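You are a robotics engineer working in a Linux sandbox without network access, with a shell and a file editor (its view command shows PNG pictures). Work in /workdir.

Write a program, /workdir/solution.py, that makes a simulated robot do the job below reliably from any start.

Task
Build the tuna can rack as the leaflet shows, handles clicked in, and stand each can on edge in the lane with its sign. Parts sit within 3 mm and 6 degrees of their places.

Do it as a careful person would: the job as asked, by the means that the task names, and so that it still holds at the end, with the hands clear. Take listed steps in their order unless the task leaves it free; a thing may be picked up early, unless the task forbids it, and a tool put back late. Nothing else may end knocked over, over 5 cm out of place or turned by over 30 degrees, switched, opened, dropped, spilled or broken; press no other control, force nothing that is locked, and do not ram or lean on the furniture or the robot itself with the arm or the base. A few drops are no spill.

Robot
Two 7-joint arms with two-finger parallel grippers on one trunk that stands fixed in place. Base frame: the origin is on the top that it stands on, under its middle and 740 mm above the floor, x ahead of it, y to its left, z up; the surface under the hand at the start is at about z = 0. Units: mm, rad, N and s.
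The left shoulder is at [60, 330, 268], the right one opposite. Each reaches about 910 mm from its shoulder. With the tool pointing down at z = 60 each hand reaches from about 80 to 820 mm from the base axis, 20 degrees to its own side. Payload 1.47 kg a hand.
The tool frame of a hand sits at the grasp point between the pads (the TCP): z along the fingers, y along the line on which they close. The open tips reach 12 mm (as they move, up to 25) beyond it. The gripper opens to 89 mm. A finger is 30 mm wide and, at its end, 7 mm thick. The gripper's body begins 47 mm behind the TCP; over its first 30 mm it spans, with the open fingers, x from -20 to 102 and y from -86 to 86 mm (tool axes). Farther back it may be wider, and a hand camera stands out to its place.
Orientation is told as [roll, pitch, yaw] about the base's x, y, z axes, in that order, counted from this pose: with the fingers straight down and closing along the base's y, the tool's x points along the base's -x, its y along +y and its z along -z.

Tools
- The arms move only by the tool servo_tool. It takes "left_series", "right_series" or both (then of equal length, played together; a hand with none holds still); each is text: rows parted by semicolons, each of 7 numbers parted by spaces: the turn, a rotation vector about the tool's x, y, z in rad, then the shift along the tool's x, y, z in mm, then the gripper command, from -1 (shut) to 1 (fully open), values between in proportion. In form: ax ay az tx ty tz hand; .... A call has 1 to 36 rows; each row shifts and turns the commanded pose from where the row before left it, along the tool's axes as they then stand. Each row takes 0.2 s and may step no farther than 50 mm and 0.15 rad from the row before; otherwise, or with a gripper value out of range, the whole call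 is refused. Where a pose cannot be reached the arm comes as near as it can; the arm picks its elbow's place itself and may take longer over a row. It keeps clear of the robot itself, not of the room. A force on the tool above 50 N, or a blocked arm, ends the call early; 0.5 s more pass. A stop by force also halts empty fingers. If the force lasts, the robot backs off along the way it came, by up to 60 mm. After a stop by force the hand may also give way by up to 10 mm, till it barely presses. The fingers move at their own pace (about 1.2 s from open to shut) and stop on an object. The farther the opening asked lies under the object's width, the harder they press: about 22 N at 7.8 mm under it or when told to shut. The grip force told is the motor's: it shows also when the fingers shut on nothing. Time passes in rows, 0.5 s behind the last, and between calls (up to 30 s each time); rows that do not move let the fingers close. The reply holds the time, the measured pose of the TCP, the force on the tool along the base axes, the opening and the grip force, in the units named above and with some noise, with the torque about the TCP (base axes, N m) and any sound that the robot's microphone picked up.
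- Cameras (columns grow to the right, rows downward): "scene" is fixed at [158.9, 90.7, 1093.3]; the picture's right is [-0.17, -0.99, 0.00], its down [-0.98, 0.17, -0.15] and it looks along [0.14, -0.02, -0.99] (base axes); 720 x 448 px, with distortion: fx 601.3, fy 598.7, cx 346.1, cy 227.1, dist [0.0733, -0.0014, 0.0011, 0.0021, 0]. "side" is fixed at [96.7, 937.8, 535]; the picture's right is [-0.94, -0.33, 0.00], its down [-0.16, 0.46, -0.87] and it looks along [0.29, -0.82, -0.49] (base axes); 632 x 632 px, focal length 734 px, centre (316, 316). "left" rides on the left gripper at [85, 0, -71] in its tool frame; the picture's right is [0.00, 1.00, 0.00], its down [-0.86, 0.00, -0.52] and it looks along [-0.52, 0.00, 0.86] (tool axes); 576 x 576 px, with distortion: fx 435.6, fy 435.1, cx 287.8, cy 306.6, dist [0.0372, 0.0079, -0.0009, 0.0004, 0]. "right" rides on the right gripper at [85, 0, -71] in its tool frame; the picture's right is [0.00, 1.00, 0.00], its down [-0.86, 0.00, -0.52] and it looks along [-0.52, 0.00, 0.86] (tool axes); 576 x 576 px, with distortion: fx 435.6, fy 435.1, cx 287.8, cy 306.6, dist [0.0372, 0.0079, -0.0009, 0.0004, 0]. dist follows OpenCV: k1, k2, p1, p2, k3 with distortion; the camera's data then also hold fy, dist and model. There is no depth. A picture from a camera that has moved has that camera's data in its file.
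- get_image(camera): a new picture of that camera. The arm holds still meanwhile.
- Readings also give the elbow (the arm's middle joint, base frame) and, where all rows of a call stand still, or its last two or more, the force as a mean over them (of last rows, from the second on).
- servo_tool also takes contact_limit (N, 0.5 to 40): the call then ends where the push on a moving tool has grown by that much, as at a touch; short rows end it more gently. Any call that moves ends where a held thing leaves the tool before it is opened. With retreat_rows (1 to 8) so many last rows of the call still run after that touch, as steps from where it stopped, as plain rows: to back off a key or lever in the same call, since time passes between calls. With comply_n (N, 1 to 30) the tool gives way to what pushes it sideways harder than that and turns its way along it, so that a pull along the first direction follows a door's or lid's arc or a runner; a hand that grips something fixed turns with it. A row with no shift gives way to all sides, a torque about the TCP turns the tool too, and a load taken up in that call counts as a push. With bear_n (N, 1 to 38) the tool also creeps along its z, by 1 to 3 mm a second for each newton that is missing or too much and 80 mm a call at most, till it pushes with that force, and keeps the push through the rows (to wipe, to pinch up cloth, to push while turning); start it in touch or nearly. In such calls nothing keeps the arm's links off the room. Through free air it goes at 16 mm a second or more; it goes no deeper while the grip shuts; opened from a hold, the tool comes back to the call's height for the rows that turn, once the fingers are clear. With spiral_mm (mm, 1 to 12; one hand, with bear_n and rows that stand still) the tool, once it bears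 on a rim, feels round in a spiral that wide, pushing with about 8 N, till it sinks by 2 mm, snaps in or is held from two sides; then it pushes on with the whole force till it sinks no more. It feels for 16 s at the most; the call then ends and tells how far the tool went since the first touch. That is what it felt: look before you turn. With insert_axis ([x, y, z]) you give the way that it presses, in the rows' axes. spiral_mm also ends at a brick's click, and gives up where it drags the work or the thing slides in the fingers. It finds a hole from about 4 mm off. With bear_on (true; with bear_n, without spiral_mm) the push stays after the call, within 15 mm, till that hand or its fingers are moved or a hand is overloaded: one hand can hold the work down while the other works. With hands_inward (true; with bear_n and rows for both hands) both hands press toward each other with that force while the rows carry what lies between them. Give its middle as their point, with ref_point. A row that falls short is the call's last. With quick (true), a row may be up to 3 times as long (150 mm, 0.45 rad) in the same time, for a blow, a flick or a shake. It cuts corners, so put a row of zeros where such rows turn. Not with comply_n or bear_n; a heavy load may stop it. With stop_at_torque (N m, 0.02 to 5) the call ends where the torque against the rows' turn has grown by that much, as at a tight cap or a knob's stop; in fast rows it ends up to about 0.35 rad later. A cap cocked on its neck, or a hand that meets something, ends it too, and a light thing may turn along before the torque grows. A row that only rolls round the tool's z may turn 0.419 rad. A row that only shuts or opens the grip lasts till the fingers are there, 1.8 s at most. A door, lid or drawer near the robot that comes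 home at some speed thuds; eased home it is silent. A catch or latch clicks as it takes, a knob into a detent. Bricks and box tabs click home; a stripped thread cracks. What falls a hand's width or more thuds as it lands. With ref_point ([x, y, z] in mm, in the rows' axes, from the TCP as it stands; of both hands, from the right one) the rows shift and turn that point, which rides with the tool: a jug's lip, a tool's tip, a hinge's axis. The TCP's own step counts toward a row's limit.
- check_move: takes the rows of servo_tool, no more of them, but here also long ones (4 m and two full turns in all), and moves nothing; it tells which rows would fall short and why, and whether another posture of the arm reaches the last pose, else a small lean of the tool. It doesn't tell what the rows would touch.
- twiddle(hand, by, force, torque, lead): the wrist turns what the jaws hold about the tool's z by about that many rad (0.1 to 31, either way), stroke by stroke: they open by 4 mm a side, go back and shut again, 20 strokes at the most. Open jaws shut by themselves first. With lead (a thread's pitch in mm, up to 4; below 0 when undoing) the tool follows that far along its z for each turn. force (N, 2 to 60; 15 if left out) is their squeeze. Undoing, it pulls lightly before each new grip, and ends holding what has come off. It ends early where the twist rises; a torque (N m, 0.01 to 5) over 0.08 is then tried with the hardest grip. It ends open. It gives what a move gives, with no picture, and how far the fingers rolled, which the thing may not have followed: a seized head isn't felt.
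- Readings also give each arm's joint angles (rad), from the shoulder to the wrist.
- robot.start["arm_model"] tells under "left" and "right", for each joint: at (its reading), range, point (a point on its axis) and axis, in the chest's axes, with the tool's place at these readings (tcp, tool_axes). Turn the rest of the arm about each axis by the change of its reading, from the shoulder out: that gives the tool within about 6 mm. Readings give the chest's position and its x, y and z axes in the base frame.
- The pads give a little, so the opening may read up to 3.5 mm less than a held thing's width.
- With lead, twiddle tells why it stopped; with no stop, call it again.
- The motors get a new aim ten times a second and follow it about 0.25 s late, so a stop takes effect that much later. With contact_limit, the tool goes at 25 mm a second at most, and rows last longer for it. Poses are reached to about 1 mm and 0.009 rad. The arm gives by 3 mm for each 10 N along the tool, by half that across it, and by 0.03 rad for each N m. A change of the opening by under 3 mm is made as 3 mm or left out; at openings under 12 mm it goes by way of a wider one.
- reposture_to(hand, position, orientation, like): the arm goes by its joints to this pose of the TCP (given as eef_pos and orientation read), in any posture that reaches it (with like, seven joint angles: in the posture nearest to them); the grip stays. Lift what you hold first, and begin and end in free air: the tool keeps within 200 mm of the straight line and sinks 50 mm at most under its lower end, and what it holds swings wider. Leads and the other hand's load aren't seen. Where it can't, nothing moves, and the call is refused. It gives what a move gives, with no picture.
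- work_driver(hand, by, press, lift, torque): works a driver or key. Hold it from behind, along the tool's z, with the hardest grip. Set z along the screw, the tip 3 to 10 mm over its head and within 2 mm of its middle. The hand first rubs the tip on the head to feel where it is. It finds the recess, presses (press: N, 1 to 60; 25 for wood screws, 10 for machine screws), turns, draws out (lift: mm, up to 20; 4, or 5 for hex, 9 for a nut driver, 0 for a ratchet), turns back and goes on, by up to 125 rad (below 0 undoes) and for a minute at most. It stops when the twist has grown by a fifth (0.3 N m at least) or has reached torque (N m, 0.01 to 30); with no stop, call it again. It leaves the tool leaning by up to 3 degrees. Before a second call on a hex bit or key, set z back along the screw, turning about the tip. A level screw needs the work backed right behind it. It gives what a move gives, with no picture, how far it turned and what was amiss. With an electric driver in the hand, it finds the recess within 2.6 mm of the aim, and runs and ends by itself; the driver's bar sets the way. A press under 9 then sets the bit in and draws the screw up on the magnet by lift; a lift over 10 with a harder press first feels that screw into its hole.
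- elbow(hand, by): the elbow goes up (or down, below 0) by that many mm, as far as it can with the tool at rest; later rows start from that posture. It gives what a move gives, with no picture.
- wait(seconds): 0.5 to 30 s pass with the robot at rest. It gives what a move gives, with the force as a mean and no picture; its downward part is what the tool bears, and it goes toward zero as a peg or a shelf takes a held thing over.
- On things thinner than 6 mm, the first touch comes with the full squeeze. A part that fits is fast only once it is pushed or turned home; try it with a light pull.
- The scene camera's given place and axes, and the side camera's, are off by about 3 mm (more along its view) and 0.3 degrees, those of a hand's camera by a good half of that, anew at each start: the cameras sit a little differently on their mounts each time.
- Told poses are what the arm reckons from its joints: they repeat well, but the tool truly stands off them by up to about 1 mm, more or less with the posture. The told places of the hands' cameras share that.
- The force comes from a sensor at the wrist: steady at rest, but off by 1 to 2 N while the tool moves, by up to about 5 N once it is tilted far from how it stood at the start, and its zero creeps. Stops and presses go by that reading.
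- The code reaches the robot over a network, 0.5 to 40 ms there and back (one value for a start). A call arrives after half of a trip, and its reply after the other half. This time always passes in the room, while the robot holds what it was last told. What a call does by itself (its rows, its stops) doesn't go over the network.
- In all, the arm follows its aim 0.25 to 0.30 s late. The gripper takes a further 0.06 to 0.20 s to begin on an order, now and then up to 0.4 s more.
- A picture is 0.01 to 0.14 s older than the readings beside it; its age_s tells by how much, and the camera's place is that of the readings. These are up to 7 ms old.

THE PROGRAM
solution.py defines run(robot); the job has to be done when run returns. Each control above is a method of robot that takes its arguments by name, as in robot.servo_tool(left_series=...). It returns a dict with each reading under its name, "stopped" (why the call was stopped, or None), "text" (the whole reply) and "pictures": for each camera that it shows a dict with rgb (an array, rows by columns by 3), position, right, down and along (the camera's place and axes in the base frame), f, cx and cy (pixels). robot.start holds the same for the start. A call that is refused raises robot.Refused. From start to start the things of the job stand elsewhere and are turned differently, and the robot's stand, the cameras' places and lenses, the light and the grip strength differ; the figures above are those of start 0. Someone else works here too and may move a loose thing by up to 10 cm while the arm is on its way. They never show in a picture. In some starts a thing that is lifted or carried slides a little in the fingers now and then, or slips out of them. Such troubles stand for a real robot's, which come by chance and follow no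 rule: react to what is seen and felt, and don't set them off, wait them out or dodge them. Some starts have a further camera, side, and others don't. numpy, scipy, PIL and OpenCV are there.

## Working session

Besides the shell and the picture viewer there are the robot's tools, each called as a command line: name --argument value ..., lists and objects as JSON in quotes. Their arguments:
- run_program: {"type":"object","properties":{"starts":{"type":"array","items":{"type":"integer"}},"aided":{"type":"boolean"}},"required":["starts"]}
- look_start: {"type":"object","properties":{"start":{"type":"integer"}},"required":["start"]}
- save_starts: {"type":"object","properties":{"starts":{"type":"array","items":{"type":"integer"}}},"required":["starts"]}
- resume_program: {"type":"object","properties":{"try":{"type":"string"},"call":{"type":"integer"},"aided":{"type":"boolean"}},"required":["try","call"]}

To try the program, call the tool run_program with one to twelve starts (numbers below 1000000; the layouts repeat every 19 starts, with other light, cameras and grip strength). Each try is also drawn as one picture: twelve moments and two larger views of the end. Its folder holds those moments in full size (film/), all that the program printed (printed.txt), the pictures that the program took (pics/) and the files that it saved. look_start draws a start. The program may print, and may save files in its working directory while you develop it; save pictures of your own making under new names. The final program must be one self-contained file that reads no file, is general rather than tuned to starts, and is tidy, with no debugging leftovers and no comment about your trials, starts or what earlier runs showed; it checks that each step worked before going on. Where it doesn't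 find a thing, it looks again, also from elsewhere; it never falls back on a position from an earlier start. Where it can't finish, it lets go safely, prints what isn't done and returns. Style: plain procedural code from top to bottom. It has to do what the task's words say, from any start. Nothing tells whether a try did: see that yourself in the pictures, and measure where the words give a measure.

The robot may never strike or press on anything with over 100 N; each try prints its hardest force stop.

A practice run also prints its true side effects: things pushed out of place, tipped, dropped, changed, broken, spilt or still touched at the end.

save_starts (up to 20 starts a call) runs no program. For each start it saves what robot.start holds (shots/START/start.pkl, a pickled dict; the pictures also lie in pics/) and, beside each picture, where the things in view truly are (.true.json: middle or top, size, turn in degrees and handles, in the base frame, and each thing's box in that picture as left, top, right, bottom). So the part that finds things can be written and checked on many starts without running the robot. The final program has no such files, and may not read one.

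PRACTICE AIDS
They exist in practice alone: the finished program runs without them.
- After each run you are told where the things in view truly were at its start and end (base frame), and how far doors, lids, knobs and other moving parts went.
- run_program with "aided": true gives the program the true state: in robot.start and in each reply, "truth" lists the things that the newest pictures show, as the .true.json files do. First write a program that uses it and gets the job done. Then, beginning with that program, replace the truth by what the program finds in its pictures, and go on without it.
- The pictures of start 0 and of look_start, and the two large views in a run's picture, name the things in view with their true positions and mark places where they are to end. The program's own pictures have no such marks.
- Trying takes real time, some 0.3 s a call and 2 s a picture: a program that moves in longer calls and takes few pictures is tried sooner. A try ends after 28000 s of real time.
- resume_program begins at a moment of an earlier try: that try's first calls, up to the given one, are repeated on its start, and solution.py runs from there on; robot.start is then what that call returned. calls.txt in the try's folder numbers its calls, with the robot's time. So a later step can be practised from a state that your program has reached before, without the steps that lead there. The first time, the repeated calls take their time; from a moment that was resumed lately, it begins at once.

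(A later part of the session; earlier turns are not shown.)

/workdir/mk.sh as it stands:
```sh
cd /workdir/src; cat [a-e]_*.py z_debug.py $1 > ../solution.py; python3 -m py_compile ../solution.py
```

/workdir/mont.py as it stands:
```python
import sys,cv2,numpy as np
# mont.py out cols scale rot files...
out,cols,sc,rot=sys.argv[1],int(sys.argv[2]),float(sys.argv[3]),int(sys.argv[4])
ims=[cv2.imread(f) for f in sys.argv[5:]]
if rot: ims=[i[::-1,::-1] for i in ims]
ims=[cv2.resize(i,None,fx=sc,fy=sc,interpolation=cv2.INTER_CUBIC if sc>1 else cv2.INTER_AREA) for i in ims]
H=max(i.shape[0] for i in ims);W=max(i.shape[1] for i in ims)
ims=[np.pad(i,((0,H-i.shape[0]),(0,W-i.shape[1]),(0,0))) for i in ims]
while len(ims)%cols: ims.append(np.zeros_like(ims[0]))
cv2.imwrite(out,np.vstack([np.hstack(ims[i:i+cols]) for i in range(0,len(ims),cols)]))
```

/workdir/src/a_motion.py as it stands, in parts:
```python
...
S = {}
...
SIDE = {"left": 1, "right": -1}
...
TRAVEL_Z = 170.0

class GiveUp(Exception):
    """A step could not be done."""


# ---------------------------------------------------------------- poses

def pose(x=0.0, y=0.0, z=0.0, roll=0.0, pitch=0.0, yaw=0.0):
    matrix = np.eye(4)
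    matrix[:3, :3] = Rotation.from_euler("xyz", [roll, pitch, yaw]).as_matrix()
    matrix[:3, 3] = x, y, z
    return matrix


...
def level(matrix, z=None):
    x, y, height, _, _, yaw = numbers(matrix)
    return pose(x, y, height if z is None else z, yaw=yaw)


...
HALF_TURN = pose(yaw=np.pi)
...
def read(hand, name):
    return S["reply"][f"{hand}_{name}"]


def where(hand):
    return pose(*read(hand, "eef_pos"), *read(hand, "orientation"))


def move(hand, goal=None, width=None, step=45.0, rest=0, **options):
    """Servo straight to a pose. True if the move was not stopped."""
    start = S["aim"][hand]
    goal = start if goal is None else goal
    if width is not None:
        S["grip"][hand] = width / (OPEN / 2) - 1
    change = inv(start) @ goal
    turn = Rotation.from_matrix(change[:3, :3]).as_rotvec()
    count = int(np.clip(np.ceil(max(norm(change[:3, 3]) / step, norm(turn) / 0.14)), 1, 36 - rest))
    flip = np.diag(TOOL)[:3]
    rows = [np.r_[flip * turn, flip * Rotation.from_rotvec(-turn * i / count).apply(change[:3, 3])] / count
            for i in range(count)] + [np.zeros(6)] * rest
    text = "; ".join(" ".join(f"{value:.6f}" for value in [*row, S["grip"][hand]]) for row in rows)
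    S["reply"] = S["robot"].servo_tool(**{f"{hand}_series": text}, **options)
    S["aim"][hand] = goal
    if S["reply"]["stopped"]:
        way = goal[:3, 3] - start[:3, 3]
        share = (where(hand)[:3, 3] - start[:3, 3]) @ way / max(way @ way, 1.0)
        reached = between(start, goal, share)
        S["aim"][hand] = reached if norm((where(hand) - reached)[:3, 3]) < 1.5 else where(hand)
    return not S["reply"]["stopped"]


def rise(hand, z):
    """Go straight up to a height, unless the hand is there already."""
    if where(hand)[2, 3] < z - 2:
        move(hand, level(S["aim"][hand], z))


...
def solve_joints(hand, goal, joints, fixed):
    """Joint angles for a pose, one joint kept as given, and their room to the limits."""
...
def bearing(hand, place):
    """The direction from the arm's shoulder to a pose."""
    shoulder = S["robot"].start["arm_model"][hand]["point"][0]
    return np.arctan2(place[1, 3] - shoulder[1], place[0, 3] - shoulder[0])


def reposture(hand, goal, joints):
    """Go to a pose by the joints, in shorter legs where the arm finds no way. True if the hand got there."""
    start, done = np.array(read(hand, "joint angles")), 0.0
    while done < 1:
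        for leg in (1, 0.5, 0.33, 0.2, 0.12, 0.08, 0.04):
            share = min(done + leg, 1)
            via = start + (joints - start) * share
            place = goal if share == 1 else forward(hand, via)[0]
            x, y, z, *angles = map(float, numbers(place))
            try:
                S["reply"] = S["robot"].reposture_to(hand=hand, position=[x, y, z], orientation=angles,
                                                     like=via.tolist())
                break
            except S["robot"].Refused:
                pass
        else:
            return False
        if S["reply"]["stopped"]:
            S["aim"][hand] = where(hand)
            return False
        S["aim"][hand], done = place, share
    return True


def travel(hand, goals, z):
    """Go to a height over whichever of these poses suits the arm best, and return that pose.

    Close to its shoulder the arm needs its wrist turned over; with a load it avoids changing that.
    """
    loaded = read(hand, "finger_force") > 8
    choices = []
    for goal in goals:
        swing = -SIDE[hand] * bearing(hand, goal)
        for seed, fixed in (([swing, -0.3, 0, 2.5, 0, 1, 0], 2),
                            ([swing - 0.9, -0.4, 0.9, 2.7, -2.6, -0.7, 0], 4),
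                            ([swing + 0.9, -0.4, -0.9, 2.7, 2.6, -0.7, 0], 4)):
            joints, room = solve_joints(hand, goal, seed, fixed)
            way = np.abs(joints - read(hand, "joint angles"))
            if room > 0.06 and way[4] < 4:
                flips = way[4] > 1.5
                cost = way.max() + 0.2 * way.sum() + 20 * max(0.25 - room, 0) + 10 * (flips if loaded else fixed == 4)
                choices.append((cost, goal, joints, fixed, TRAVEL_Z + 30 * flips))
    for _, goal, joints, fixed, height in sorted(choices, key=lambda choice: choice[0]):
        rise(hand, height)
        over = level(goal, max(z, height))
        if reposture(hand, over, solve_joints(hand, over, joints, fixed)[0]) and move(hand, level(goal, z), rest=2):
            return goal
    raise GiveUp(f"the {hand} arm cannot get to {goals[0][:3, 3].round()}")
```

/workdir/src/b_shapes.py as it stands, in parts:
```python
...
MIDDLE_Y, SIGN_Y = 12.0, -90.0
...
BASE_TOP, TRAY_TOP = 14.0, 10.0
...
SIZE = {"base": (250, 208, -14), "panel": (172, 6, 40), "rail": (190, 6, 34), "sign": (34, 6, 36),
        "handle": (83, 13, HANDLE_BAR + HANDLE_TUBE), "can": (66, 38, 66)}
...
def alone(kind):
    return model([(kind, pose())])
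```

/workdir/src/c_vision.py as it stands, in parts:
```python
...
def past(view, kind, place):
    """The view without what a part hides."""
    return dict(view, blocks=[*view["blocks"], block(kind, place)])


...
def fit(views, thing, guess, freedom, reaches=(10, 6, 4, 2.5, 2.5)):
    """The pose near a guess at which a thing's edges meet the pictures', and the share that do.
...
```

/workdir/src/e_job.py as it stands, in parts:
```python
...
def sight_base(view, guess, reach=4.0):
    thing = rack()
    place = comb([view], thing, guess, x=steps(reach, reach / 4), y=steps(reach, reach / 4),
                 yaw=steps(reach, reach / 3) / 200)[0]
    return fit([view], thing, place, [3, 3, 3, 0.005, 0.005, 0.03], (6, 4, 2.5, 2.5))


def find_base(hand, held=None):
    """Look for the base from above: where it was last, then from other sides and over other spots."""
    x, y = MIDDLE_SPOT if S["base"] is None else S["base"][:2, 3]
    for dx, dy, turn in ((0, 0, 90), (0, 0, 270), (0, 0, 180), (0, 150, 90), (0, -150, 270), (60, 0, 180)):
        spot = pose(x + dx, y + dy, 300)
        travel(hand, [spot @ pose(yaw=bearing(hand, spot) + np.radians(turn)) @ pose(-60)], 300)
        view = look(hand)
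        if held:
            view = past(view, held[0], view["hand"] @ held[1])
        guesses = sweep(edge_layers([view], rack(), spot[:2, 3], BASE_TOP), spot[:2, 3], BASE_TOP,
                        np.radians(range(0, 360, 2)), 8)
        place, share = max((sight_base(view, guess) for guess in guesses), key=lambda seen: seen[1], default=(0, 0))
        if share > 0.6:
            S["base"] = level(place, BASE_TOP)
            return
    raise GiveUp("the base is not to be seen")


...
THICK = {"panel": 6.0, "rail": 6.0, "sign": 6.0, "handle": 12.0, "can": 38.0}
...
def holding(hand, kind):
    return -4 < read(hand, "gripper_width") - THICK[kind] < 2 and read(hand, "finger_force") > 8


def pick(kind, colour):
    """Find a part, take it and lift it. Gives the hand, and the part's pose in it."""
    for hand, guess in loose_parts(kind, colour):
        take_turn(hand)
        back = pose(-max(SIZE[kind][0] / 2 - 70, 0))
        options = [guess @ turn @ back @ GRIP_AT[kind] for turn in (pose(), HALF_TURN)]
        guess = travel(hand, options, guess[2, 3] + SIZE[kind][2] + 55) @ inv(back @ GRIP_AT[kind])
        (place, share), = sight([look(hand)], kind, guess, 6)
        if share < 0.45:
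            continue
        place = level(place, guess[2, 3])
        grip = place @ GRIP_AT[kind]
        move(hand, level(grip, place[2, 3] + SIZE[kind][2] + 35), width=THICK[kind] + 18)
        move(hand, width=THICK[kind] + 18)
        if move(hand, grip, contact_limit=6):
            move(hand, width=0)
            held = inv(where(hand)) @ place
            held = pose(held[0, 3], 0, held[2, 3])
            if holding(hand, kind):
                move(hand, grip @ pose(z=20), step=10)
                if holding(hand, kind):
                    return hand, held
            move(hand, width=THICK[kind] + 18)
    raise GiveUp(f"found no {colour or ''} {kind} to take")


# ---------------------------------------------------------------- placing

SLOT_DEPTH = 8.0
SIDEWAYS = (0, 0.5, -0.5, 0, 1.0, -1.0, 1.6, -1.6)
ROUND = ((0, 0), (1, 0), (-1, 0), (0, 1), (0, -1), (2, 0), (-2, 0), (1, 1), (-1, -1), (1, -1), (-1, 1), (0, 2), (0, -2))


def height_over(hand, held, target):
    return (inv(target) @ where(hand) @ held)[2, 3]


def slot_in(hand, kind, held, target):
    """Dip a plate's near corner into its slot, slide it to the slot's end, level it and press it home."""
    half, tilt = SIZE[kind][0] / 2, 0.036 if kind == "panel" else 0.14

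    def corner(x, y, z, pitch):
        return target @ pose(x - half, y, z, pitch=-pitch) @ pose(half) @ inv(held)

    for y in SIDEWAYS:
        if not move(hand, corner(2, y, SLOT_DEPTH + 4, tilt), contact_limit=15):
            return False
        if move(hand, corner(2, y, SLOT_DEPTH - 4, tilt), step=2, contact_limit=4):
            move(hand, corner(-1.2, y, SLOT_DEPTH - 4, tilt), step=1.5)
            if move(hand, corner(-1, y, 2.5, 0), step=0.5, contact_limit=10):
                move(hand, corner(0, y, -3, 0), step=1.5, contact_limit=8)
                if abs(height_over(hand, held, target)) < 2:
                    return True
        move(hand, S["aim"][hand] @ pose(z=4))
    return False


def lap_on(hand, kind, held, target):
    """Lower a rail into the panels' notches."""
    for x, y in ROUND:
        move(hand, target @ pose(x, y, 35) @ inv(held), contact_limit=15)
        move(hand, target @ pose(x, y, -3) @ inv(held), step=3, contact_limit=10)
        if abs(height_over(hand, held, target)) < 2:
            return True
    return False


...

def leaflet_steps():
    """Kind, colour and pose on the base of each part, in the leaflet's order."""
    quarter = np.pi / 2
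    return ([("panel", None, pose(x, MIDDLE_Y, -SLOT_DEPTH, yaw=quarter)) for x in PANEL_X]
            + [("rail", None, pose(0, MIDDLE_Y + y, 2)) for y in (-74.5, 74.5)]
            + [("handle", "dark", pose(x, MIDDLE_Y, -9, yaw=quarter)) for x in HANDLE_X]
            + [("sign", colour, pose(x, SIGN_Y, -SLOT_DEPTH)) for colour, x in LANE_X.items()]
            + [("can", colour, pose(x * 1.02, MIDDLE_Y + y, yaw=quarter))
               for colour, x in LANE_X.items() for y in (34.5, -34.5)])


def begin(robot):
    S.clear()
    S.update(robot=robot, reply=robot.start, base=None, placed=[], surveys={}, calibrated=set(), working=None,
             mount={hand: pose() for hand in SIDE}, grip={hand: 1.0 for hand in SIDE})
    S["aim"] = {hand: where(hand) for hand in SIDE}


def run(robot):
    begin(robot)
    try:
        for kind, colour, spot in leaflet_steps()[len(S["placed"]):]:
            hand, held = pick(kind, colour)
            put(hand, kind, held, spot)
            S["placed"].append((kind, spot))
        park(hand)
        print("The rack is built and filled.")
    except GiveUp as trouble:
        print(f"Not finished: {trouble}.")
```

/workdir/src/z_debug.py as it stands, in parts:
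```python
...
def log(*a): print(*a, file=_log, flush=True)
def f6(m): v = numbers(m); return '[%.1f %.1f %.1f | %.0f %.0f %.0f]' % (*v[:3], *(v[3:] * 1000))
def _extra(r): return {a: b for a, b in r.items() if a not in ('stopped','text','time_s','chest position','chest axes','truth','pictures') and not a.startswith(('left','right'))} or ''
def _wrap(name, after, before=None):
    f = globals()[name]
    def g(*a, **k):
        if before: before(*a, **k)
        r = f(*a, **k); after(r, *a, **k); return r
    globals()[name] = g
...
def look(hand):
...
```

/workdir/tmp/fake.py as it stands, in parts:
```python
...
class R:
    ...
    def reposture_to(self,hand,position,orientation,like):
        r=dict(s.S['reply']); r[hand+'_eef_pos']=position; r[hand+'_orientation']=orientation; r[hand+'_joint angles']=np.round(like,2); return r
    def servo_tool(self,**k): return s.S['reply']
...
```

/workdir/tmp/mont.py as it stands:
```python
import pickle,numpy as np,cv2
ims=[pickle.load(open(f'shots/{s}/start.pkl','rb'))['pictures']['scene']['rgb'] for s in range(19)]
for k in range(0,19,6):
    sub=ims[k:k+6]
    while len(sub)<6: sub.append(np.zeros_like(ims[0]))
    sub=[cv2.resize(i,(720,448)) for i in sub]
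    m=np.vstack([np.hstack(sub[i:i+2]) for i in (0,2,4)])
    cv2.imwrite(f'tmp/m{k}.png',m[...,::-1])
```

View /workdir/tmp/m.png

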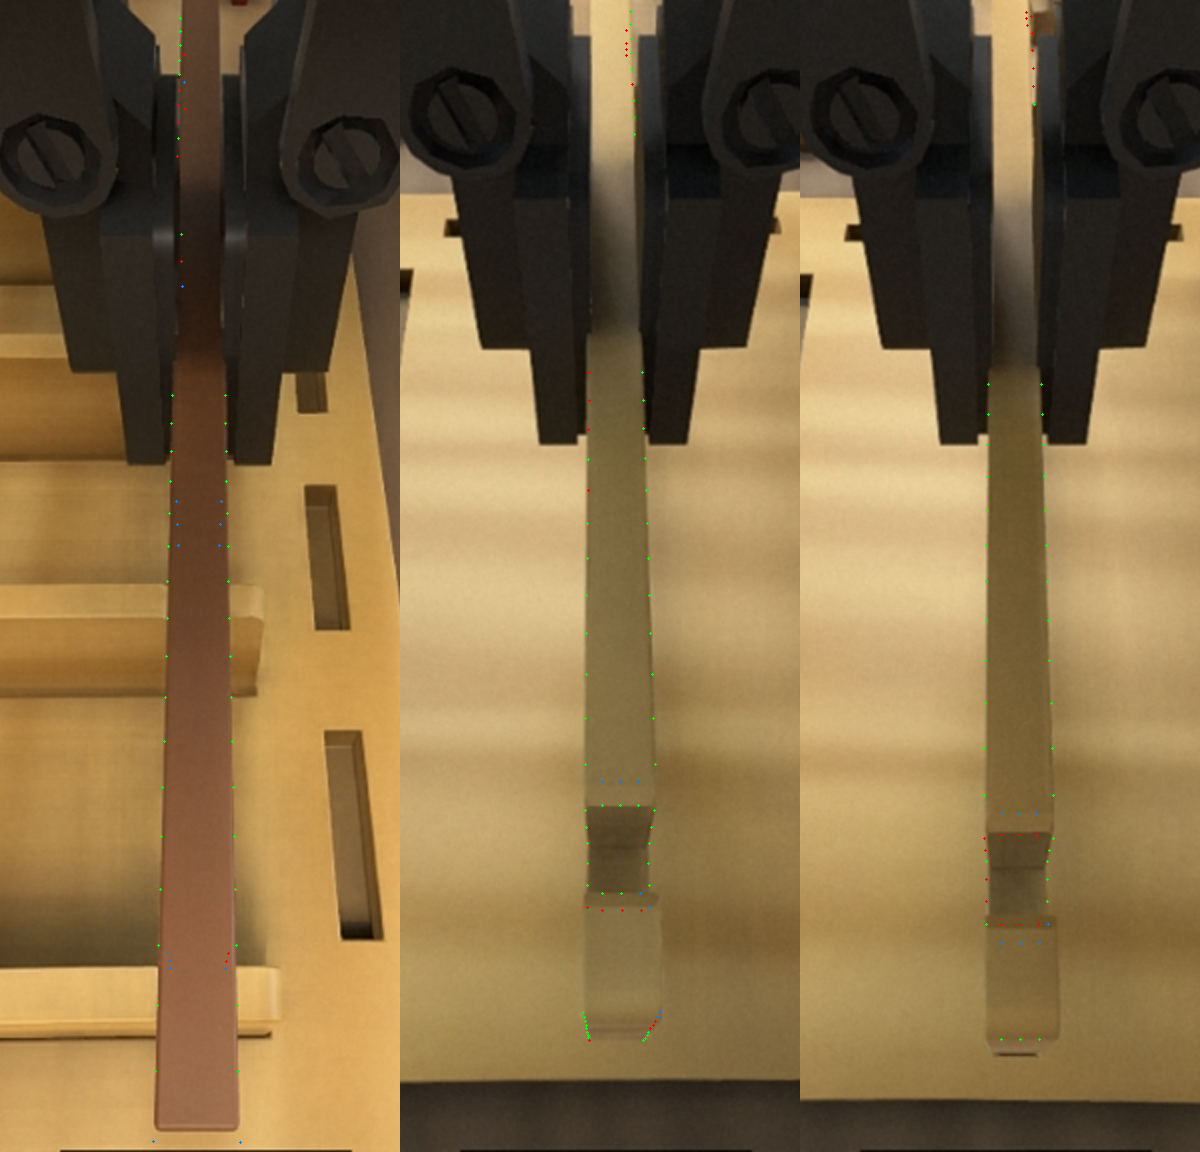

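```bash
cd /workdir; python3 - <<'EOF'
s=open('src/a_motion.py').read()
i=s.index("def travel(")
s=s[:i]+'''def travel(hand, goals, z):
    """Go to a height over whichever of these poses suits the arm best, and return that pose.

    Close to its shoulder the arm needs its wrist turned over; with a load it avoids changing that.
    """
    choices = []
    for goal in goals:
        swing = -SIDE[hand] * bearing(hand, goal)
        for seed, fixed in (([swing, -0.3, 0, 2.5, 0, 1, 0], 2), ([swing + 0.9, -0.4, -0.9, 2.7, 2.6, -0.7, 0], 4)):
            joints, room = solve_joints(hand, goal, seed, fixed)
            way = np.abs(joints - read(hand, "joint angles"))
            flips = way[4] > 1.5
            cost = way.max() + 0.2 * way.sum() + 20 * max(0.25 - room, 0) + 10 * (flips if S["load"] else fixed == 4)
            if room > 0.06:
                choices.append((cost, goal, joints, fixed, TRAVEL_Z + 30 * flips))
    for _, goal, joints, fixed, height in sorted(choices, key=lambda choice: choice[0]):
        rise(hand, height)
        for over in (level(goal, max(z, height)), level(goal, 150)):
            if reposture(hand, over, solve_joints(hand, over, joints, fixed)[0]) and move(hand, level(goal, z), rest=2):
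                return goal
    raise GiveUp(f"the {hand} arm cannot get to {goals[0][:3, 3].round()}")
'''
s=s.replace('''class GiveUp(Exception):
    """A step could not be done."""
''','''class GiveUp(Exception):
    """A step could not be done."""


class Lost(Exception):
    """The part has left the fingers."""
''')
s=s.replace('''def move(hand, goal=None''','''def hear(hand, reply):
    """Keep a reply, and notice if the load has gone."""
    S["reply"] = reply
    if S["load"] and hand == S["working"] and read(hand, "gripper_width") < S["load"] - 4:
        S["load"], S["aim"][hand] = None, where(hand)
        raise Lost


def move(hand, goal=None''')
s=s.replace('''    S["reply"] = S["robot"].servo_tool(**{f"{hand}_series": text}, **options)''','''    hear(hand, S["robot"].servo_tool(**{f"{hand}_series": text}, **options))''')
s=s.replace('''                S["reply"] = S["robot"].reposture_to(hand=hand, position=[x, y, z], orientation=angles,
                                                     like=via.tolist())''','''                hear(hand, S["robot"].reposture_to(hand=hand, position=[x, y, z], orientation=angles,
                                                   like=via.tolist()))''')
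open('src/a_motion.py','w').write(s)

s=open('src/e_job.py').read()
s=s.replace('''            if holding(hand, kind):
                move(hand, grip @ pose(z=20), step=10)
                if holding(hand, kind):
                    return hand, held
''','''            if holding(hand, kind):
                S["load"] = THICK[kind]
                move(hand, grip @ pose(z=20), step=10)
                return hand, held
''')
i=s.index("# ---------------------------------------------------------------- placing"); j=s.index("def leaflet_steps")
s=s[:i]+'''# ---------------------------------------------------------------- placing

SLOT_DEPTH, FINGER_TIP = 8.0, 25.5
SIDEWAYS = (0, 0.5, -0.5, 0, 1.0, -1.0, 1.6, -1.6)
ROUND = ((0, 0), (1, 0), (-1, 0), (0, 1), (0, -1), (2, 0), (-2, 0), (1, 1), (-1, -1), (1, -1), (-1, 1), (0, 2), (0, -2))
BESIDE = {"panel": pose(8), "sign": pose(0, -7), "handle": pose(0, 10)}


def height_over(hand, held, target):
    return (inv(target) @ where(hand) @ held)[2, 3]


def let_go(hand, kind):
    S["load"] = None
    move(hand, width=read(hand, "gripper_width") + (5 if kind == "can" else 8))


def regrip(hand, kind, goal):
    """Loosen the fingers round a standing part, shift the hand and shut them again."""
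    S["load"] = None
    move(hand, width=THICK[kind] + 3.5)
    move(hand, goal, step=4, contact_limit=5)
    move(hand, width=0)
    S["load"] = THICK[kind]


def slide_felt(hand, held, flat):
    """Stand the held part on a flat spot, and tell how much lower it hangs than thought."""
    if move(hand, flat @ pose(z=20) @ inv(held), contact_limit=5):
        move(hand, flat @ pose(z=-4) @ inv(held), step=2, contact_limit=3)
    return height_over(hand, held, flat)


def slot_in(hand, kind, held, target):
    """Dip a plate's near corner into its slot, slide it to the slot's end, level it and lower it."""
    half, tilt, inset = (86, 0.036, 2) if kind == "panel" else (17, 0.14, 3)

    def corner(x, y, z, pitch):
        return target @ pose(x - half, y, z, pitch=-pitch) @ pose(half) @ inv(held)

    for y in SIDEWAYS:
        if not move(hand, corner(inset, y, SLOT_DEPTH + 4, tilt), contact_limit=15):
            return False
        if move(hand, corner(inset, y, SLOT_DEPTH - 4, tilt), step=2, contact_limit=4):
            move(hand, corner(0.8 - inset, y, SLOT_DEPTH - 4, tilt), step=1.5)
            if move(hand, corner(1 - inset, y, 2.5, 0), step=0.5, contact_limit=10):
                move(hand, corner(2 - inset, y, -3, 0), step=1.5, contact_limit=6)
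                if height_over(hand, held, target) < 2.5:
                    return True
        move(hand, S["aim"][hand] @ pose(z=4))
    return False


def lap_on(hand, kind, held, target):
    """Lower a rail into the panels' notches until its own notches have taken the panels."""
    for x, y in ROUND:
        move(hand, target @ pose(0, y, 45) @ inv(held), contact_limit=15)
        for along in (x, x + 0.9, x - 0.9, x + 1.8, x - 1.8, x + 2.7, x - 2.7):
            move(hand, level(target @ pose(along, y) @ inv(held), S["aim"][hand][2, 3]))
            move(hand, target @ pose(along, y, 8.5) @ inv(held), step=2, contact_limit=3)
            height = height_over(hand, held, target)
            if height < 11.5:
                return True
            if height > 26:
                break
            move(hand, S["aim"][hand] @ pose(z=3))
        else:
            regrip(hand, kind, target @ pose(0, y, 14) @ inv(held))
            return False
    return False


def click_in(hand, kind, held, target):
    """Feel a handle's pins into their holes and push until it clicks."""
    for x, y in ROUND:
        move(hand, S["aim"][hand] @ pose(z=3))
        move(hand, target @ pose(0.9 * x, 0.9 * y, 12) @ inv(held), contact_limit=15)
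        move(hand, target @ pose(0.9 * x, 0.9 * y, -3) @ inv(held), step=2, contact_limit=5)
        if height_over(hand, held, target) < 7:
            move(hand, S["aim"][hand] @ pose(z=-12), step=2, contact_limit=18)
            return True
    return False


def set_down(hand, kind, held, target):
    """Lower a can into its lane."""
    move(hand, target @ pose(z=-3) @ inv(held), step=4, contact_limit=4)
    return height_over(hand, held, target) < 12


def press_home(hand, kind, target, force):
    """Push on a part's top with shut fingers, and tell how much too high it sits."""
    top = target @ pose(z=SIZE[kind][2] + FINGER_TIP)
    move(hand, top @ pose(z=18), step=10)
    move(hand, width=0)
    move(hand, top @ pose(z=-3 - force / 3), step=3, contact_limit=force)
    height = (inv(top) @ where(hand))[2, 3]
    move(hand, top @ pose(z=25), width=20)
    return height


PUT = {"panel": slot_in, "sign": slot_in, "rail": lap_on, "handle": click_in, "can": set_down}
IN_HAND = {"handle": [1, 0.3, 0.3, 0.03, 0.003, 0.005]}


def sight_held(view, kind, held):
    place, share = fit([view], alone(kind), view["hand"] @ held, IN_HAND.get(kind, [1.5, 0.5, 0.1, 0.002, 0.001, 0.004]))
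    return inv(view["hand"]) @ place, share


def put(hand, kind, held, spot):
    """Carry a part to its spot on the base and put it in."""
    doubt = 0.55
    for _ in range(6):
        top = BASE_TOP + max([0] + [place[2, 3] + SIZE[other][2] for other, place in S["placed"]])
        hover = max(top + 16, 60) - held[2, 3]
        options = [S["base"] @ spot @ turn @ inv(held) for turn in (pose(), HALF_TURN)]
        turned = spot if travel(hand, options, hover) is options[0] else spot @ HALF_TURN
        view = look(hand)
        seen, _ = sight_held(view, kind, held)
        base, share = sight_base(past(view, kind, view["hand"] @ seen), S["base"])
        if share < doubt:
            find_base(hand, (kind, held))
            doubt = 0.35
            continue
        S["base"] = base = level(base)
        target = base @ turned
        if kind in BESIDE:
            flat = base @ BESIDE[kind] @ level(turned, 0)
            move(hand, level(flat @ inv(seen), hover))
            slide = slide_felt(hand, seen, flat)
            if slide > 2:
                regrip(hand, kind, flat @ inv(held))
                continue
            seen = seen @ pose(z=-slide)
            move(hand, S["aim"][hand] @ pose(z=4))
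        else:
            move(hand, level(target @ inv(seen), hover))
        if PUT[kind](hand, kind, seen, target):
            clicked = "snap" in S["reply"].get("heard", "")
            let_go(hand, kind)
            if kind == "can":
                move(hand, S["aim"][hand] @ pose(z=30), step=10)
            else:
                press_home(hand, kind, target, 35 if kind == "handle" and not clicked else 8)
            return
    raise GiveUp(f"the {kind} does not go in")


'''+s[j:]
s=s.replace('''calibrated=set(), working=None,''','''calibrated=set(), working=None, load=None,''')
s=s.replace('''    except GiveUp as trouble:
        print(f"Not finished: {trouble}.")''','''    except GiveUp as trouble:
        print(f"Not finished: {trouble}.")
    except Lost:
        print(f"Lost the {kind}.")
        S["robot"].wait(seconds=1)
        S["robot"].get_image(camera="scene")''')
s=s.replace("pose(x, SIGN_Y, -SLOT_DEPTH)","pose(x, SIGN_Y, -9)")
s=s.replace("if share > 0.6:","if share > 0.52:")
open('src/e_job.py','w').write(s)
s=open('src/z_debug.py').read()
s=s.replace("def _extra(r): return {a: b for a, b in r.items() if a not in","def _extra(r): return {a: b for a, b in r.items() if 'as much as was asked' not in str(b) and a not in")
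s+='''
_wrap('slide_felt', lambda r, *a: log('  slide %.1f' % r))
_wrap('press_home', lambda r, hand, kind, t, f: log('  pressed', kind, f, 'height %.1f' % r))
'''
open('src/z_debug.py','w').write(s)
EOF
sh mk.sh
```

```text
(no output)
```

run_program --starts '[20,23,26,29,33,37]' --aided true

```text
start 20: the program ran to its end; ended at 784 s after 596 calls; force stops 0; side effects: none; picture: runs/018_start20/film.png
truly, at the start (base frame, mm): can rack base middle [288.0, 117.0, 7.0], turned -90.0 degrees; lane panel middle [365.0, 510.0, 30.0], turned 0.0 degrees; lane panel middle [365.0, 465.0, 30.0], turned 0.0 degrees; lane panel middle [365.0, 420.0, 30.0], turned 0.0 degrees; lane panel middle [365.0, 375.0, 30.0], turned 0.0 degrees; cross rail middle [240.0, 430.0, 27.0], turned -90.0 degrees; cross rail middle [195.0, 430.0, 27.0], turned -90.0 degrees; brine sign middle [215.0, -200.0, 28.0], turned -90.0 degrees; brine tuna can middle [406.0, -285.0, 43.0], turned 180.0 degrees; brine tuna can middle [316.0, -115.0, 43.0], turned -180.0 degrees; oil sign middle [215.0, -285.0, 28.0], turned -90.0 degrees; oil tuna can middle [406.0, -115.0, 43.0], turned 180.0 degrees; oil tuna can middle [316.0, -200.0, 43.0], turned -180.0 degrees; chilli sign middle [215.0, -115.0, 28.0], turned -90.0 degrees; chilli tuna can middle [406.0, -200.0, 43.0], turned 180.0 degrees; chilli tuna can middle [316.0, -285.0, 43.0], turned -180.0 degrees
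truly, at the end (base frame, mm): can rack base middle [292.0, 122.0, 7.0], turned -92.0 degrees; lane panel middle [300.0, 39.0, 26.0], turned -2.0 degrees; lane panel middle [302.0, 94.0, 26.0], turned -2.0 degrees; lane panel middle [304.0, 149.0, 26.0], turned -2.0 degrees; lane panel middle [307.0, 204.0, 26.0], turned -2.0 degrees; cross rail middle [377.0, 119.0, 33.0], turned 88.0 degrees; cross rail middle [229.0, 125.0, 33.0], turned 88.0 degrees; brine sign middle [204.0, 181.0, 23.0], turned 88.0 degrees; brine tuna can middle [274.0, 180.0, 47.0], turned 178.0 degrees; brine tuna can middle [342.0, 177.0, 47.0], turned 178.0 degrees; oil sign middle [202.0, 125.0, 23.0], turned 88.0 degrees; oil tuna can middle [272.0, 124.0, 47.0], turned 178.0 degrees; oil tuna can middle [340.0, 121.0, 47.0], turned 178.0 degrees; chilli sign middle [200.0, 71.0, 23.0], turned -92.0 degrees; chilli tuna can middle [271.0, 67.0, 47.0], turned 178.0 degrees; chilli tuna can middle [339.0, 65.0, 47.0], turned 178.0 degrees
The rack is built and filled.

start 23: the program ran to its end; ended at 744 s after 561 calls; force stops 0; side effects: none; picture: runs/018_start23/film.png
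truly, at the start (base frame, mm): can rack base middle [293.0, 156.0, 7.0], turned 171.0 degrees; lane panel middle [415.0, 560.0, 30.0], turned 0.0 degrees; lane panel middle [415.0, 515.0, 30.0], turned 0.0 degrees; lane panel middle [415.0, 470.0, 30.0], turned 0.0 degrees; lane panel middle [415.0, 425.0, 30.0], turned 0.0 degrees; cross rail middle [290.0, 480.0, 27.0], turned -90.0 degrees; cross rail middle [245.0, 480.0, 27.0], turned -90.0 degrees; brine sign middle [265.0, -141.0, 28.0], turned -90.0 degrees; brine tuna can middle [456.0, -225.0, 43.0], turned -180.0 degrees; brine tuna can middle [365.0, -55.0, 43.0], turned -180.0 degrees; oil sign middle [265.0, -226.0, 28.0], turned -90.0 degrees; oil tuna can middle [455.0, -55.0, 43.0], turned -180.0 degrees; oil tuna can middle [366.0, -140.0, 43.0], turned -180.0 degrees; chilli sign middle [264.0, -56.0, 28.0], turned -90.0 degrees; chilli tuna can middle [456.0, -140.0, 43.0], turned -180.0 degrees; chilli tuna can middle [366.0, -225.0, 43.0], turned -180.0 degrees
truly, at the end (base frame, mm): can rack base middle [286.0, 154.0, 7.0], turned 175.0 degrees; lane panel middle [367.0, 134.0, 26.0], turned -95.0 degrees; lane panel middle [258.0, 144.0, 26.0], turned -95.0 degrees; lane panel middle [203.0, 149.0, 26.0], turned -95.0 degrees; lane panel middle [313.0, 139.0, 26.0], turned -95.0 degrees; cross rail middle [278.0, 68.0, 33.0], turned 175.0 degrees; cross rail middle [292.0, 215.0, 33.0], turned 175.0 degrees; brine sign middle [350.0, 238.0, 23.0], turned -5.0 degrees; brine tuna can middle [339.0, 103.0, 47.0], turned -95.0 degrees; brine tuna can middle [345.0, 172.0, 47.0], turned -96.0 degrees; oil sign middle [295.0, 243.0, 23.0], turned -6.0 degrees; oil tuna can middle [289.0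, 178.0, 47.0], turned -95.0 degrees; oil tuna can middle [283.0, 110.0, 47.0], turned -96.0 degrees; chilli sign middle [240.0, 248.0, 23.0], turned -5.0 degrees; chilli tuna can middle [233.0, 184.0, 47.0], turned -95.0 degrees; chilli tuna can middle [227.0, 116.0, 47.0], turned -95.0 degrees
The rack is built and filled.

start 26: the program ran to its end; ended at 714 s after 529 calls; force stops 0; side effects: none; picture: runs/018_start26/film.png
truly, at the start (base frame, mm): can rack base middle [260.0, 100.0, 7.0], turned -5.0 degrees; lane panel middle [343.0, 503.0, 30.0], turned 3.0 degrees; lane panel middle [346.0, 458.0, 30.0], turned 3.0 degrees; lane panel middle [348.0, 413.0, 30.0], turned 3.0 degrees; lane panel middle [351.0, 368.0, 30.0], turned 3.0 degrees; cross rail middle [223.0, 416.0, 27.0], turned -87.0 degrees; cross rail middle [178.0, 414.0, 27.0], turned -87.0 degrees; brine sign middle [220.0, -188.0, 28.0], turned -90.0 degrees; brine tuna can middle [411.0, -272.0, 43.0], turned -180.0 degrees; brine tuna can middle [321.0, -103.0, 43.0], turned -180.0 degrees; oil sign middle [220.0, -273.0, 28.0], turned -90.0 degrees; oil tuna can middle [411.0, -102.0, 43.0], turned -180.0 degrees; oil tuna can middle [321.0, -188.0, 43.0], turned -180.0 degrees; chilli sign middle [220.0, -103.0, 28.0], turned -90.0 degrees; chilli tuna can middle [411.0, -187.0, 43.0], turned -180.0 degrees; chilli tuna can middle [321.0, -273.0, 43.0], turned -180.0 degrees
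truly, at the end (base frame, mm): can rack base middle [266.0, 97.0, 7.0], turned -3.0 degrees; lane panel middle [349.0, 105.0, 26.0], turned -92.0 degrees; lane panel middle [239.0, 110.0, 26.0], turned -93.0 degrees; lane panel middle [184.0, 113.0, 26.0], turned -93.0 degrees; lane panel middle [294.0, 108.0, 26.0], turned -92.0 degrees; cross rail middle [263.0, 35.0, 33.0], turned -3.0 degrees; cross rail middle [270.0, 183.0, 33.0], turned 177.0 degrees; brine sign middle [207.0, 10.0, 23.0], turned -3.0 degrees; brine tuna can middle [209.0, 80.0, 47.0], turned -93.0 degrees; brine tuna can middle [212.0, 147.0, 47.0], turned -92.0 degrees; oil sign middle [262.0, 7.0, 23.0], turned 177.0 degrees; oil tuna can middle [269.0, 145.0, 47.0], turned -92.0 degrees; oil tuna can middle [266.0, 77.0, 47.0], turned -93.0 degrees; chilli sign middle [317.0, 4.0, 23.0], turned -3.0 degrees; chilli tuna can middle [322.0, 74.0, 47.0], turned -92.0 degrees; chilli tuna can middle [325.0, 140.0, 47.0], turned 87.0 degrees
The rack is built and filled.

start 29: the program ran to its end; ended at 44 s after 29 calls; force stops 0; side effects: cr panel2 is still touched; picture: runs/018_start29/film.png
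truly, at the start (base frame, mm): can rack base middle [257.0, 49.0, 7.0], turned 160.0 degrees; lane panel middle [370.0, 460.0, 30.0], turned -1.0 degrees; lane panel middle [370.0, 415.0, 30.0], turned -1.0 degrees; lane panel middle [369.0, 370.0, 30.0], turned -1.0 degrees; lane panel middle [369.0, 325.0, 30.0], turned -1.0 degrees; cross rail middle [244.0, 381.0, 27.0], turned -91.0 degrees; cross rail middle [199.0, 382.0, 27.0], turned -91.0 degrees; brine sign middle [215.0, -250.0, 28.0], turned -90.0 degrees; brine tuna can middle [406.0, -335.0, 43.0], turned -180.0 degrees; brine tuna can middle [316.0, -165.0, 43.0], turned -180.0 degrees; oil sign middle [215.0, -335.0, 28.0], turned -90.0 degrees; oil tuna can middle [406.0, -165.0, 43.0], turned -180.0 degrees; oil tuna can middle [316.0, -250.0, 43.0], turned -180.0 degrees; chilli sign middle [215.0, -165.0, 28.0], turned -90.0 degrees; chilli tuna can middle [406.0, -250.0, 43.0], turned -180.0 degrees; chilli tuna can middle [316.0, -335.0, 43.0], turned -180.0 degrees
truly, at the end (base frame, mm): can rack base middle [257.0, 49.0, 7.0], turned 160.0 degrees; lane panel middle [370.0, 460.0, 30.0], turned -1.0 degrees; lane panel middle [370.0, 415.0, 30.0], turned -1.0 degrees; lane panel middle [370.0, 369.0, 30.0], turned -1.0 degrees; lane panel middle [369.0, 325.0, 30.0], turned -1.0 degrees; cross rail middle [244.0, 381.0, 27.0], turned -91.0 degrees; cross rail middle [199.0, 382.0, 27.0], turned -91.0 degrees; brine sign middle [215.0, -250.0, 28.0], turned -90.0 degrees; brine tuna can middle [406.0, -335.0, 43.0], turned -180.0 degrees; brine tuna can middle [316.0, -165.0, 43.0], turned -180.0 degrees; oil sign middle [215.0, -335.0, 28.0], turned -90.0 degrees; oil tuna can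 middle [406.0, -165.0, 43.0], turned -180.0 degrees; oil tuna can middle [316.0, -250.0, 43.0], turned -180.0 degrees; chilli sign middle [215.0, -165.0, 28.0], turned -90.0 degrees; chilli tuna can middle [406.0, -250.0, 43.0], turned -180.0 degrees; chilli tuna can middle [316.0, -335.0, 43.0], turned -180.0 degrees
Lost the panel.

start 33: the program ran to its end; ended at 666 s after 516 calls; force stops 0; side effects: none; picture: runs/018_start33/film.png
truly, at the start (base frame, mm): can rack base middle [298.0, 98.0, 7.0], turned -88.0 degrees; lane panel middle [364.0, 497.0, 30.0], turned 0.0 degrees; lane panel middle [363.0, 452.0, 30.0], turned 0.0 degrees; lane panel middle [363.0, 407.0, 30.0], turned 0.0 degrees; lane panel middle [363.0, 362.0, 30.0], turned 0.0 degrees; cross rail middle [238.0, 418.0, 27.0], turned -90.0 degrees; cross rail middle [193.0, 418.0, 27.0], turned -90.0 degrees; brine sign middle [212.0, -204.0, 28.0], turned -89.0 degrees; brine tuna can middle [404.0, -286.0, 43.0], turned -179.0 degrees; brine tuna can middle [311.0, -117.0, 43.0], turned -179.0 degrees; oil sign middle [213.0, -289.0, 28.0], turned -89.0 degrees; oil tuna can middle [401.0, -116.0, 43.0], turned -179.0 degrees; oil tuna can middle [313.0, -202.0, 43.0], turned -179.0 degrees; chilli sign middle [210.0, -119.0, 28.0], turned -89.0 degrees; chilli tuna can middle [403.0, -201.0, 43.0], turned -179.0 degrees; chilli tuna can middle [314.0, -287.0, 43.0], turned -179.0 degrees
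truly, at the end (base frame, mm): can rack base middle [302.0, 106.0, 7.0], turned -90.0 degrees; lane panel middle [314.0, 23.0, 26.0], turned 0.0 degrees; lane panel middle [315.0, 188.0, 26.0], turned 0.0 degrees; lane panel middle [315.0, 78.0, 26.0], turned 0.0 degrees; lane panel middle [315.0, 133.0, 26.0], turned 0.0 degrees; cross rail middle [389.0, 106.0, 33.0], turned 90.0 degrees; cross rail middle [241.0, 105.0, 33.0], turned 90.0 degrees; brine sign middle [212.0, 161.0, 23.0], turned 90.0 degrees; brine tuna can middle [284.0, 162.0, 47.0], turned 180.0 degrees; brine tuna can middle [351.0, 162.0, 47.0], turned 180.0 degrees; oil sign middle [212.0, 106.0, 23.0], turned 90.0 degrees; oil tuna can middle [283.0, 106.0, 47.0], turned 180.0 degrees; oil tuna can middle [350.0, 106.0, 47.0], turned 180.0 degrees; chilli sign middle [212.0, 51.0, 23.0], turned -90.0 degrees; chilli tuna can middle [352.0, 50.0, 47.0], turned 179.0 degrees; chilli tuna can middle [282.0, 50.0, 47.0], turned 180.0 degrees
The rack is built and filled.

start 37: the program ran to its end; ended at 703 s after 558 calls; force stops 0; side effects: none; picture: runs/018_start37/film.png
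truly, at the start (base frame, mm): can rack base middle [243.0, 104.0, 7.0], turned 92.0 degrees; lane panel middle [368.0, 507.0, 30.0], turned -2.0 degrees; lane panel middle [367.0, 462.0, 30.0], turned -2.0 degrees; lane panel middle [365.0, 417.0, 30.0], turned -2.0 degrees; lane panel middle [364.0, 372.0, 30.0], turned -2.0 degrees; cross rail middle [241.0, 431.0, 27.0], turned -92.0 degrees; cross rail middle [196.0, 433.0, 27.0], turned -92.0 degrees; brine sign middle [215.0, -200.0, 28.0], turned -90.0 degrees; brine tuna can middle [406.0, -285.0, 43.0], turned 180.0 degrees; brine tuna can middle [316.0, -115.0, 43.0], turned -180.0 degrees; oil sign middle [215.0, -285.0, 28.0], turned -90.0 degrees; oil tuna can middle [406.0, -115.0, 43.0], turned 180.0 degrees; oil tuna can middle [316.0, -200.0, 43.0], turned -180.0 degrees; chilli sign middle [215.0, -115.0, 28.0], turned -90.0 degrees; chilli tuna can middle [406.0, -200.0, 43.0], turned 180.0 degrees; chilli tuna can middle [316.0, -285.0, 43.0], turned -180.0 degrees
truly, at the end (base frame, mm): can rack base middle [247.0, 112.0, 7.0], turned 94.0 degrees; lane panel middle [229.0, 193.0, 26.0], turned 4.0 degrees; lane panel middle [233.0, 138.0, 26.0], turned 4.0 degrees; lane panel middle [237.0, 83.0, 26.0], turned 4.0 degrees; lane panel middle [241.0, 28.0, 26.0], turned 4.0 degrees; cross rail middle [162.0, 105.0, 33.0], turned 94.0 degrees; cross rail middle [309.0, 116.0, 33.0], turned 94.0 degrees; brine sign middle [341.0, 63.0, 23.0], turned 94.0 degrees; brine tuna can middle [277.0, 58.0, 47.0], turned -176.0 degrees; brine tuna can middle [209.0, 53.0, 47.0], turned -176.0 degrees; oil sign middle [337.0, 118.0, 23.0], turned 94.0 degrees; oil tuna can middle [272.0, 114.0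, 47.0], turned -176.0 degrees; oil tuna can middle [203.0, 109.0, 47.0], turned -176.0 degrees; chilli sign middle [333.0, 173.0, 23.0], turned -86.0 degrees; chilli tuna can middle [268.0, 170.0, 47.0], turned -176.0 degrees; chilli tuna can middle [202.0, 165.0, 47.0], turned -176.0 degrees
The rack is built and filled.
```

```bash
cd /workdir; mkdir -p keep; cp -r src keep/src_018; tail -n 9 runs/018_start29/log.txt | cut -c1-170; cat runs/018_start29/calls.txt | tail -n 4; for s in 20 23 26 33 37; do echo == $s; grep -E "slide|pressed|-> False|heard|STOP|FAILED" runs/018_start$s/log.txt | sed -e 's/.*heard.: /H/' -e 's/  pressed //' -e 's/height //' | cut -c1-40 | tr '\n' ';'; echo; done; python3 mont.py tmp/m.png 2 0.9 0 runs/018_start2[036]/film/11* runs/018_start37/film/11*
```

```text
  found panel None [368.5 370.9 10.0 | 0 0 -15] [369.0 415.9 10.0 | 0 0 -14] [367.7 325.9 10.0 | 0 0 -15] [369.8 461.1 10.0 | 0 0 -12]
   t34.7 l rp [389.5 370.5 170.0 | 0 0 3127] [-0.099, -0.4, -0.021, 2.608, -0.01, 0.932, -0.124]  w 88.8 
   t36.0 l [389.0 371.0 104.9 | -2 -2 3130] off [0.5 -0.4 -0.1 | -2 -2 3] F 0.0 -0.2 0.2 T 0.03 -0.01 0.0 w 88.8 0.1   
  look v007 left pick panel
  sight panel [369.0 370.4 10.2 | -0 -0 3126] moved [-0.5 0.4 0.2 | -0 -0 -0] share 0.70 truth-est -0.0 0.4 -0.2 yaw -0.1 tilt 0
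   t37.5 l [373.5 370.6 85.1 | 0 0 3128] off [0.5 -0.2 0.1 | 0 0 2] F 0.1 -0.1 0.0 T 0.02 0.01 0.0 w 23.7 0.1   
   t38.3 l [373.6 370.5 85.1 | 0 0 3128] off [0.4 -0.2 0.1 | 0 0 2] F 0.4 0.0 0.1 T 0.0 0.05 0.0 w 23.7 0.1   
   t40.1 l [373.3 370.1 53.7 | 0 0 3128] off [0.7 0.3 -0.3 | 0 0 2] F -0.1 0.2 0.2 T -0.02 -0.01 0.0 w 23.7 0.0 {'contact_limit': 6}  
   t41.4 l [373.3 370.1 53.7 | 0 0 3128] off [0.7 0.3 -0.3 | 0 0 2] F -0.2 0.1 0.2 T -0.02 -0.04 -0.01 w 6.0 19.7   
26 41.4 s servo_tool
27 42.4 s servo_tool
28 43.9 s wait
29 43.9 s get_image
== 20
  slide -0.1;panel 8 -1.3;  slide -0.4;panel 8 -1.3;  slide -0.5;panel 8 -1.5;  slide 0.3;panel 8 -0.8;rail 8 -1.0;rail 8 -1.0;  slide -0.9;H'snap'};handle 8 -1.0;  slide -0.2;H'snap'};handle 35 -0.3;  slide 0.1;sign 8 -1.4;  slide 0.1;sign 8 -1.0;  slide 0.2;  -> False;  slide 0.0;sign 8 -0.9;
== 23
  slide -0.0;panel 8 -0.9;  slide 0.0;panel 8 -1.1;  slide -0.5;  -> False;  slide -0.3;panel 8 -1.7;  slide 0.1;panel 8 -1.2;  -> False;rail 8 -0.9;  -> False;rail 8 -1.3;  slide -0.4;H'snap'};handle 8 -0.8;  slide -0.6;H'snap'};handle 8 -1.0;  slide -0.2;sign 8 -1.5;  slide 0.2;sign 8 -1.1;  slide -0.3;sign 8 -1.5;
== 26
  slide 0.4;panel 8 -1.2;  slide 0.1;panel 8 -1.6;  slide 0.0;panel 8 -1.3;  slide -0.0;panel 8 -1.4;rail 8 -1.7;rail 8 -1.3;  slide -0.5;H'snap'};handle 8 -1.2;  slide -0.8;H'snap'};handle 8 -1.5;  slide -0.7;sign 8 -1.6;  slide -0.5;sign 8 -1.6;  slide 0.4;sign 8 -1.0;
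== 33
  slide -0.4;panel 8 -1.3;  slide 0.2;panel 8 -1.2;  slide -0.2;panel 8 -1.3;  slide 0.6;panel 8 -1.1;rail 8 -1.2;rail 8 -1.2;  slide -0.5;H'snap'};handle 8 -0.6;  slide -0.8;H'snap'};handle 8 -0.6;  slide 0.5;sign 8 -1.0;  slide 0.4;sign 8 -1.0;  slide -0.1;sign 8 -0.8;
== 37
  slide -0.2;panel 8 -1.0;  slide -0.0;panel 8 -0.7;  slide -0.4;panel 8 -1.2;  slide -0.7;panel 8 -0.7;rail 8 -0.6;rail 8 -0.9;  slide -1.4;H'snap'};handle 8 -0.4;  slide -0.8;H'snap'};handle 8 -0.4;  slide -0.1;sign 8 -1.1;  slide 0.2;sign 8 -1.1;  slide 0.1;sign 8 -1.2;
```

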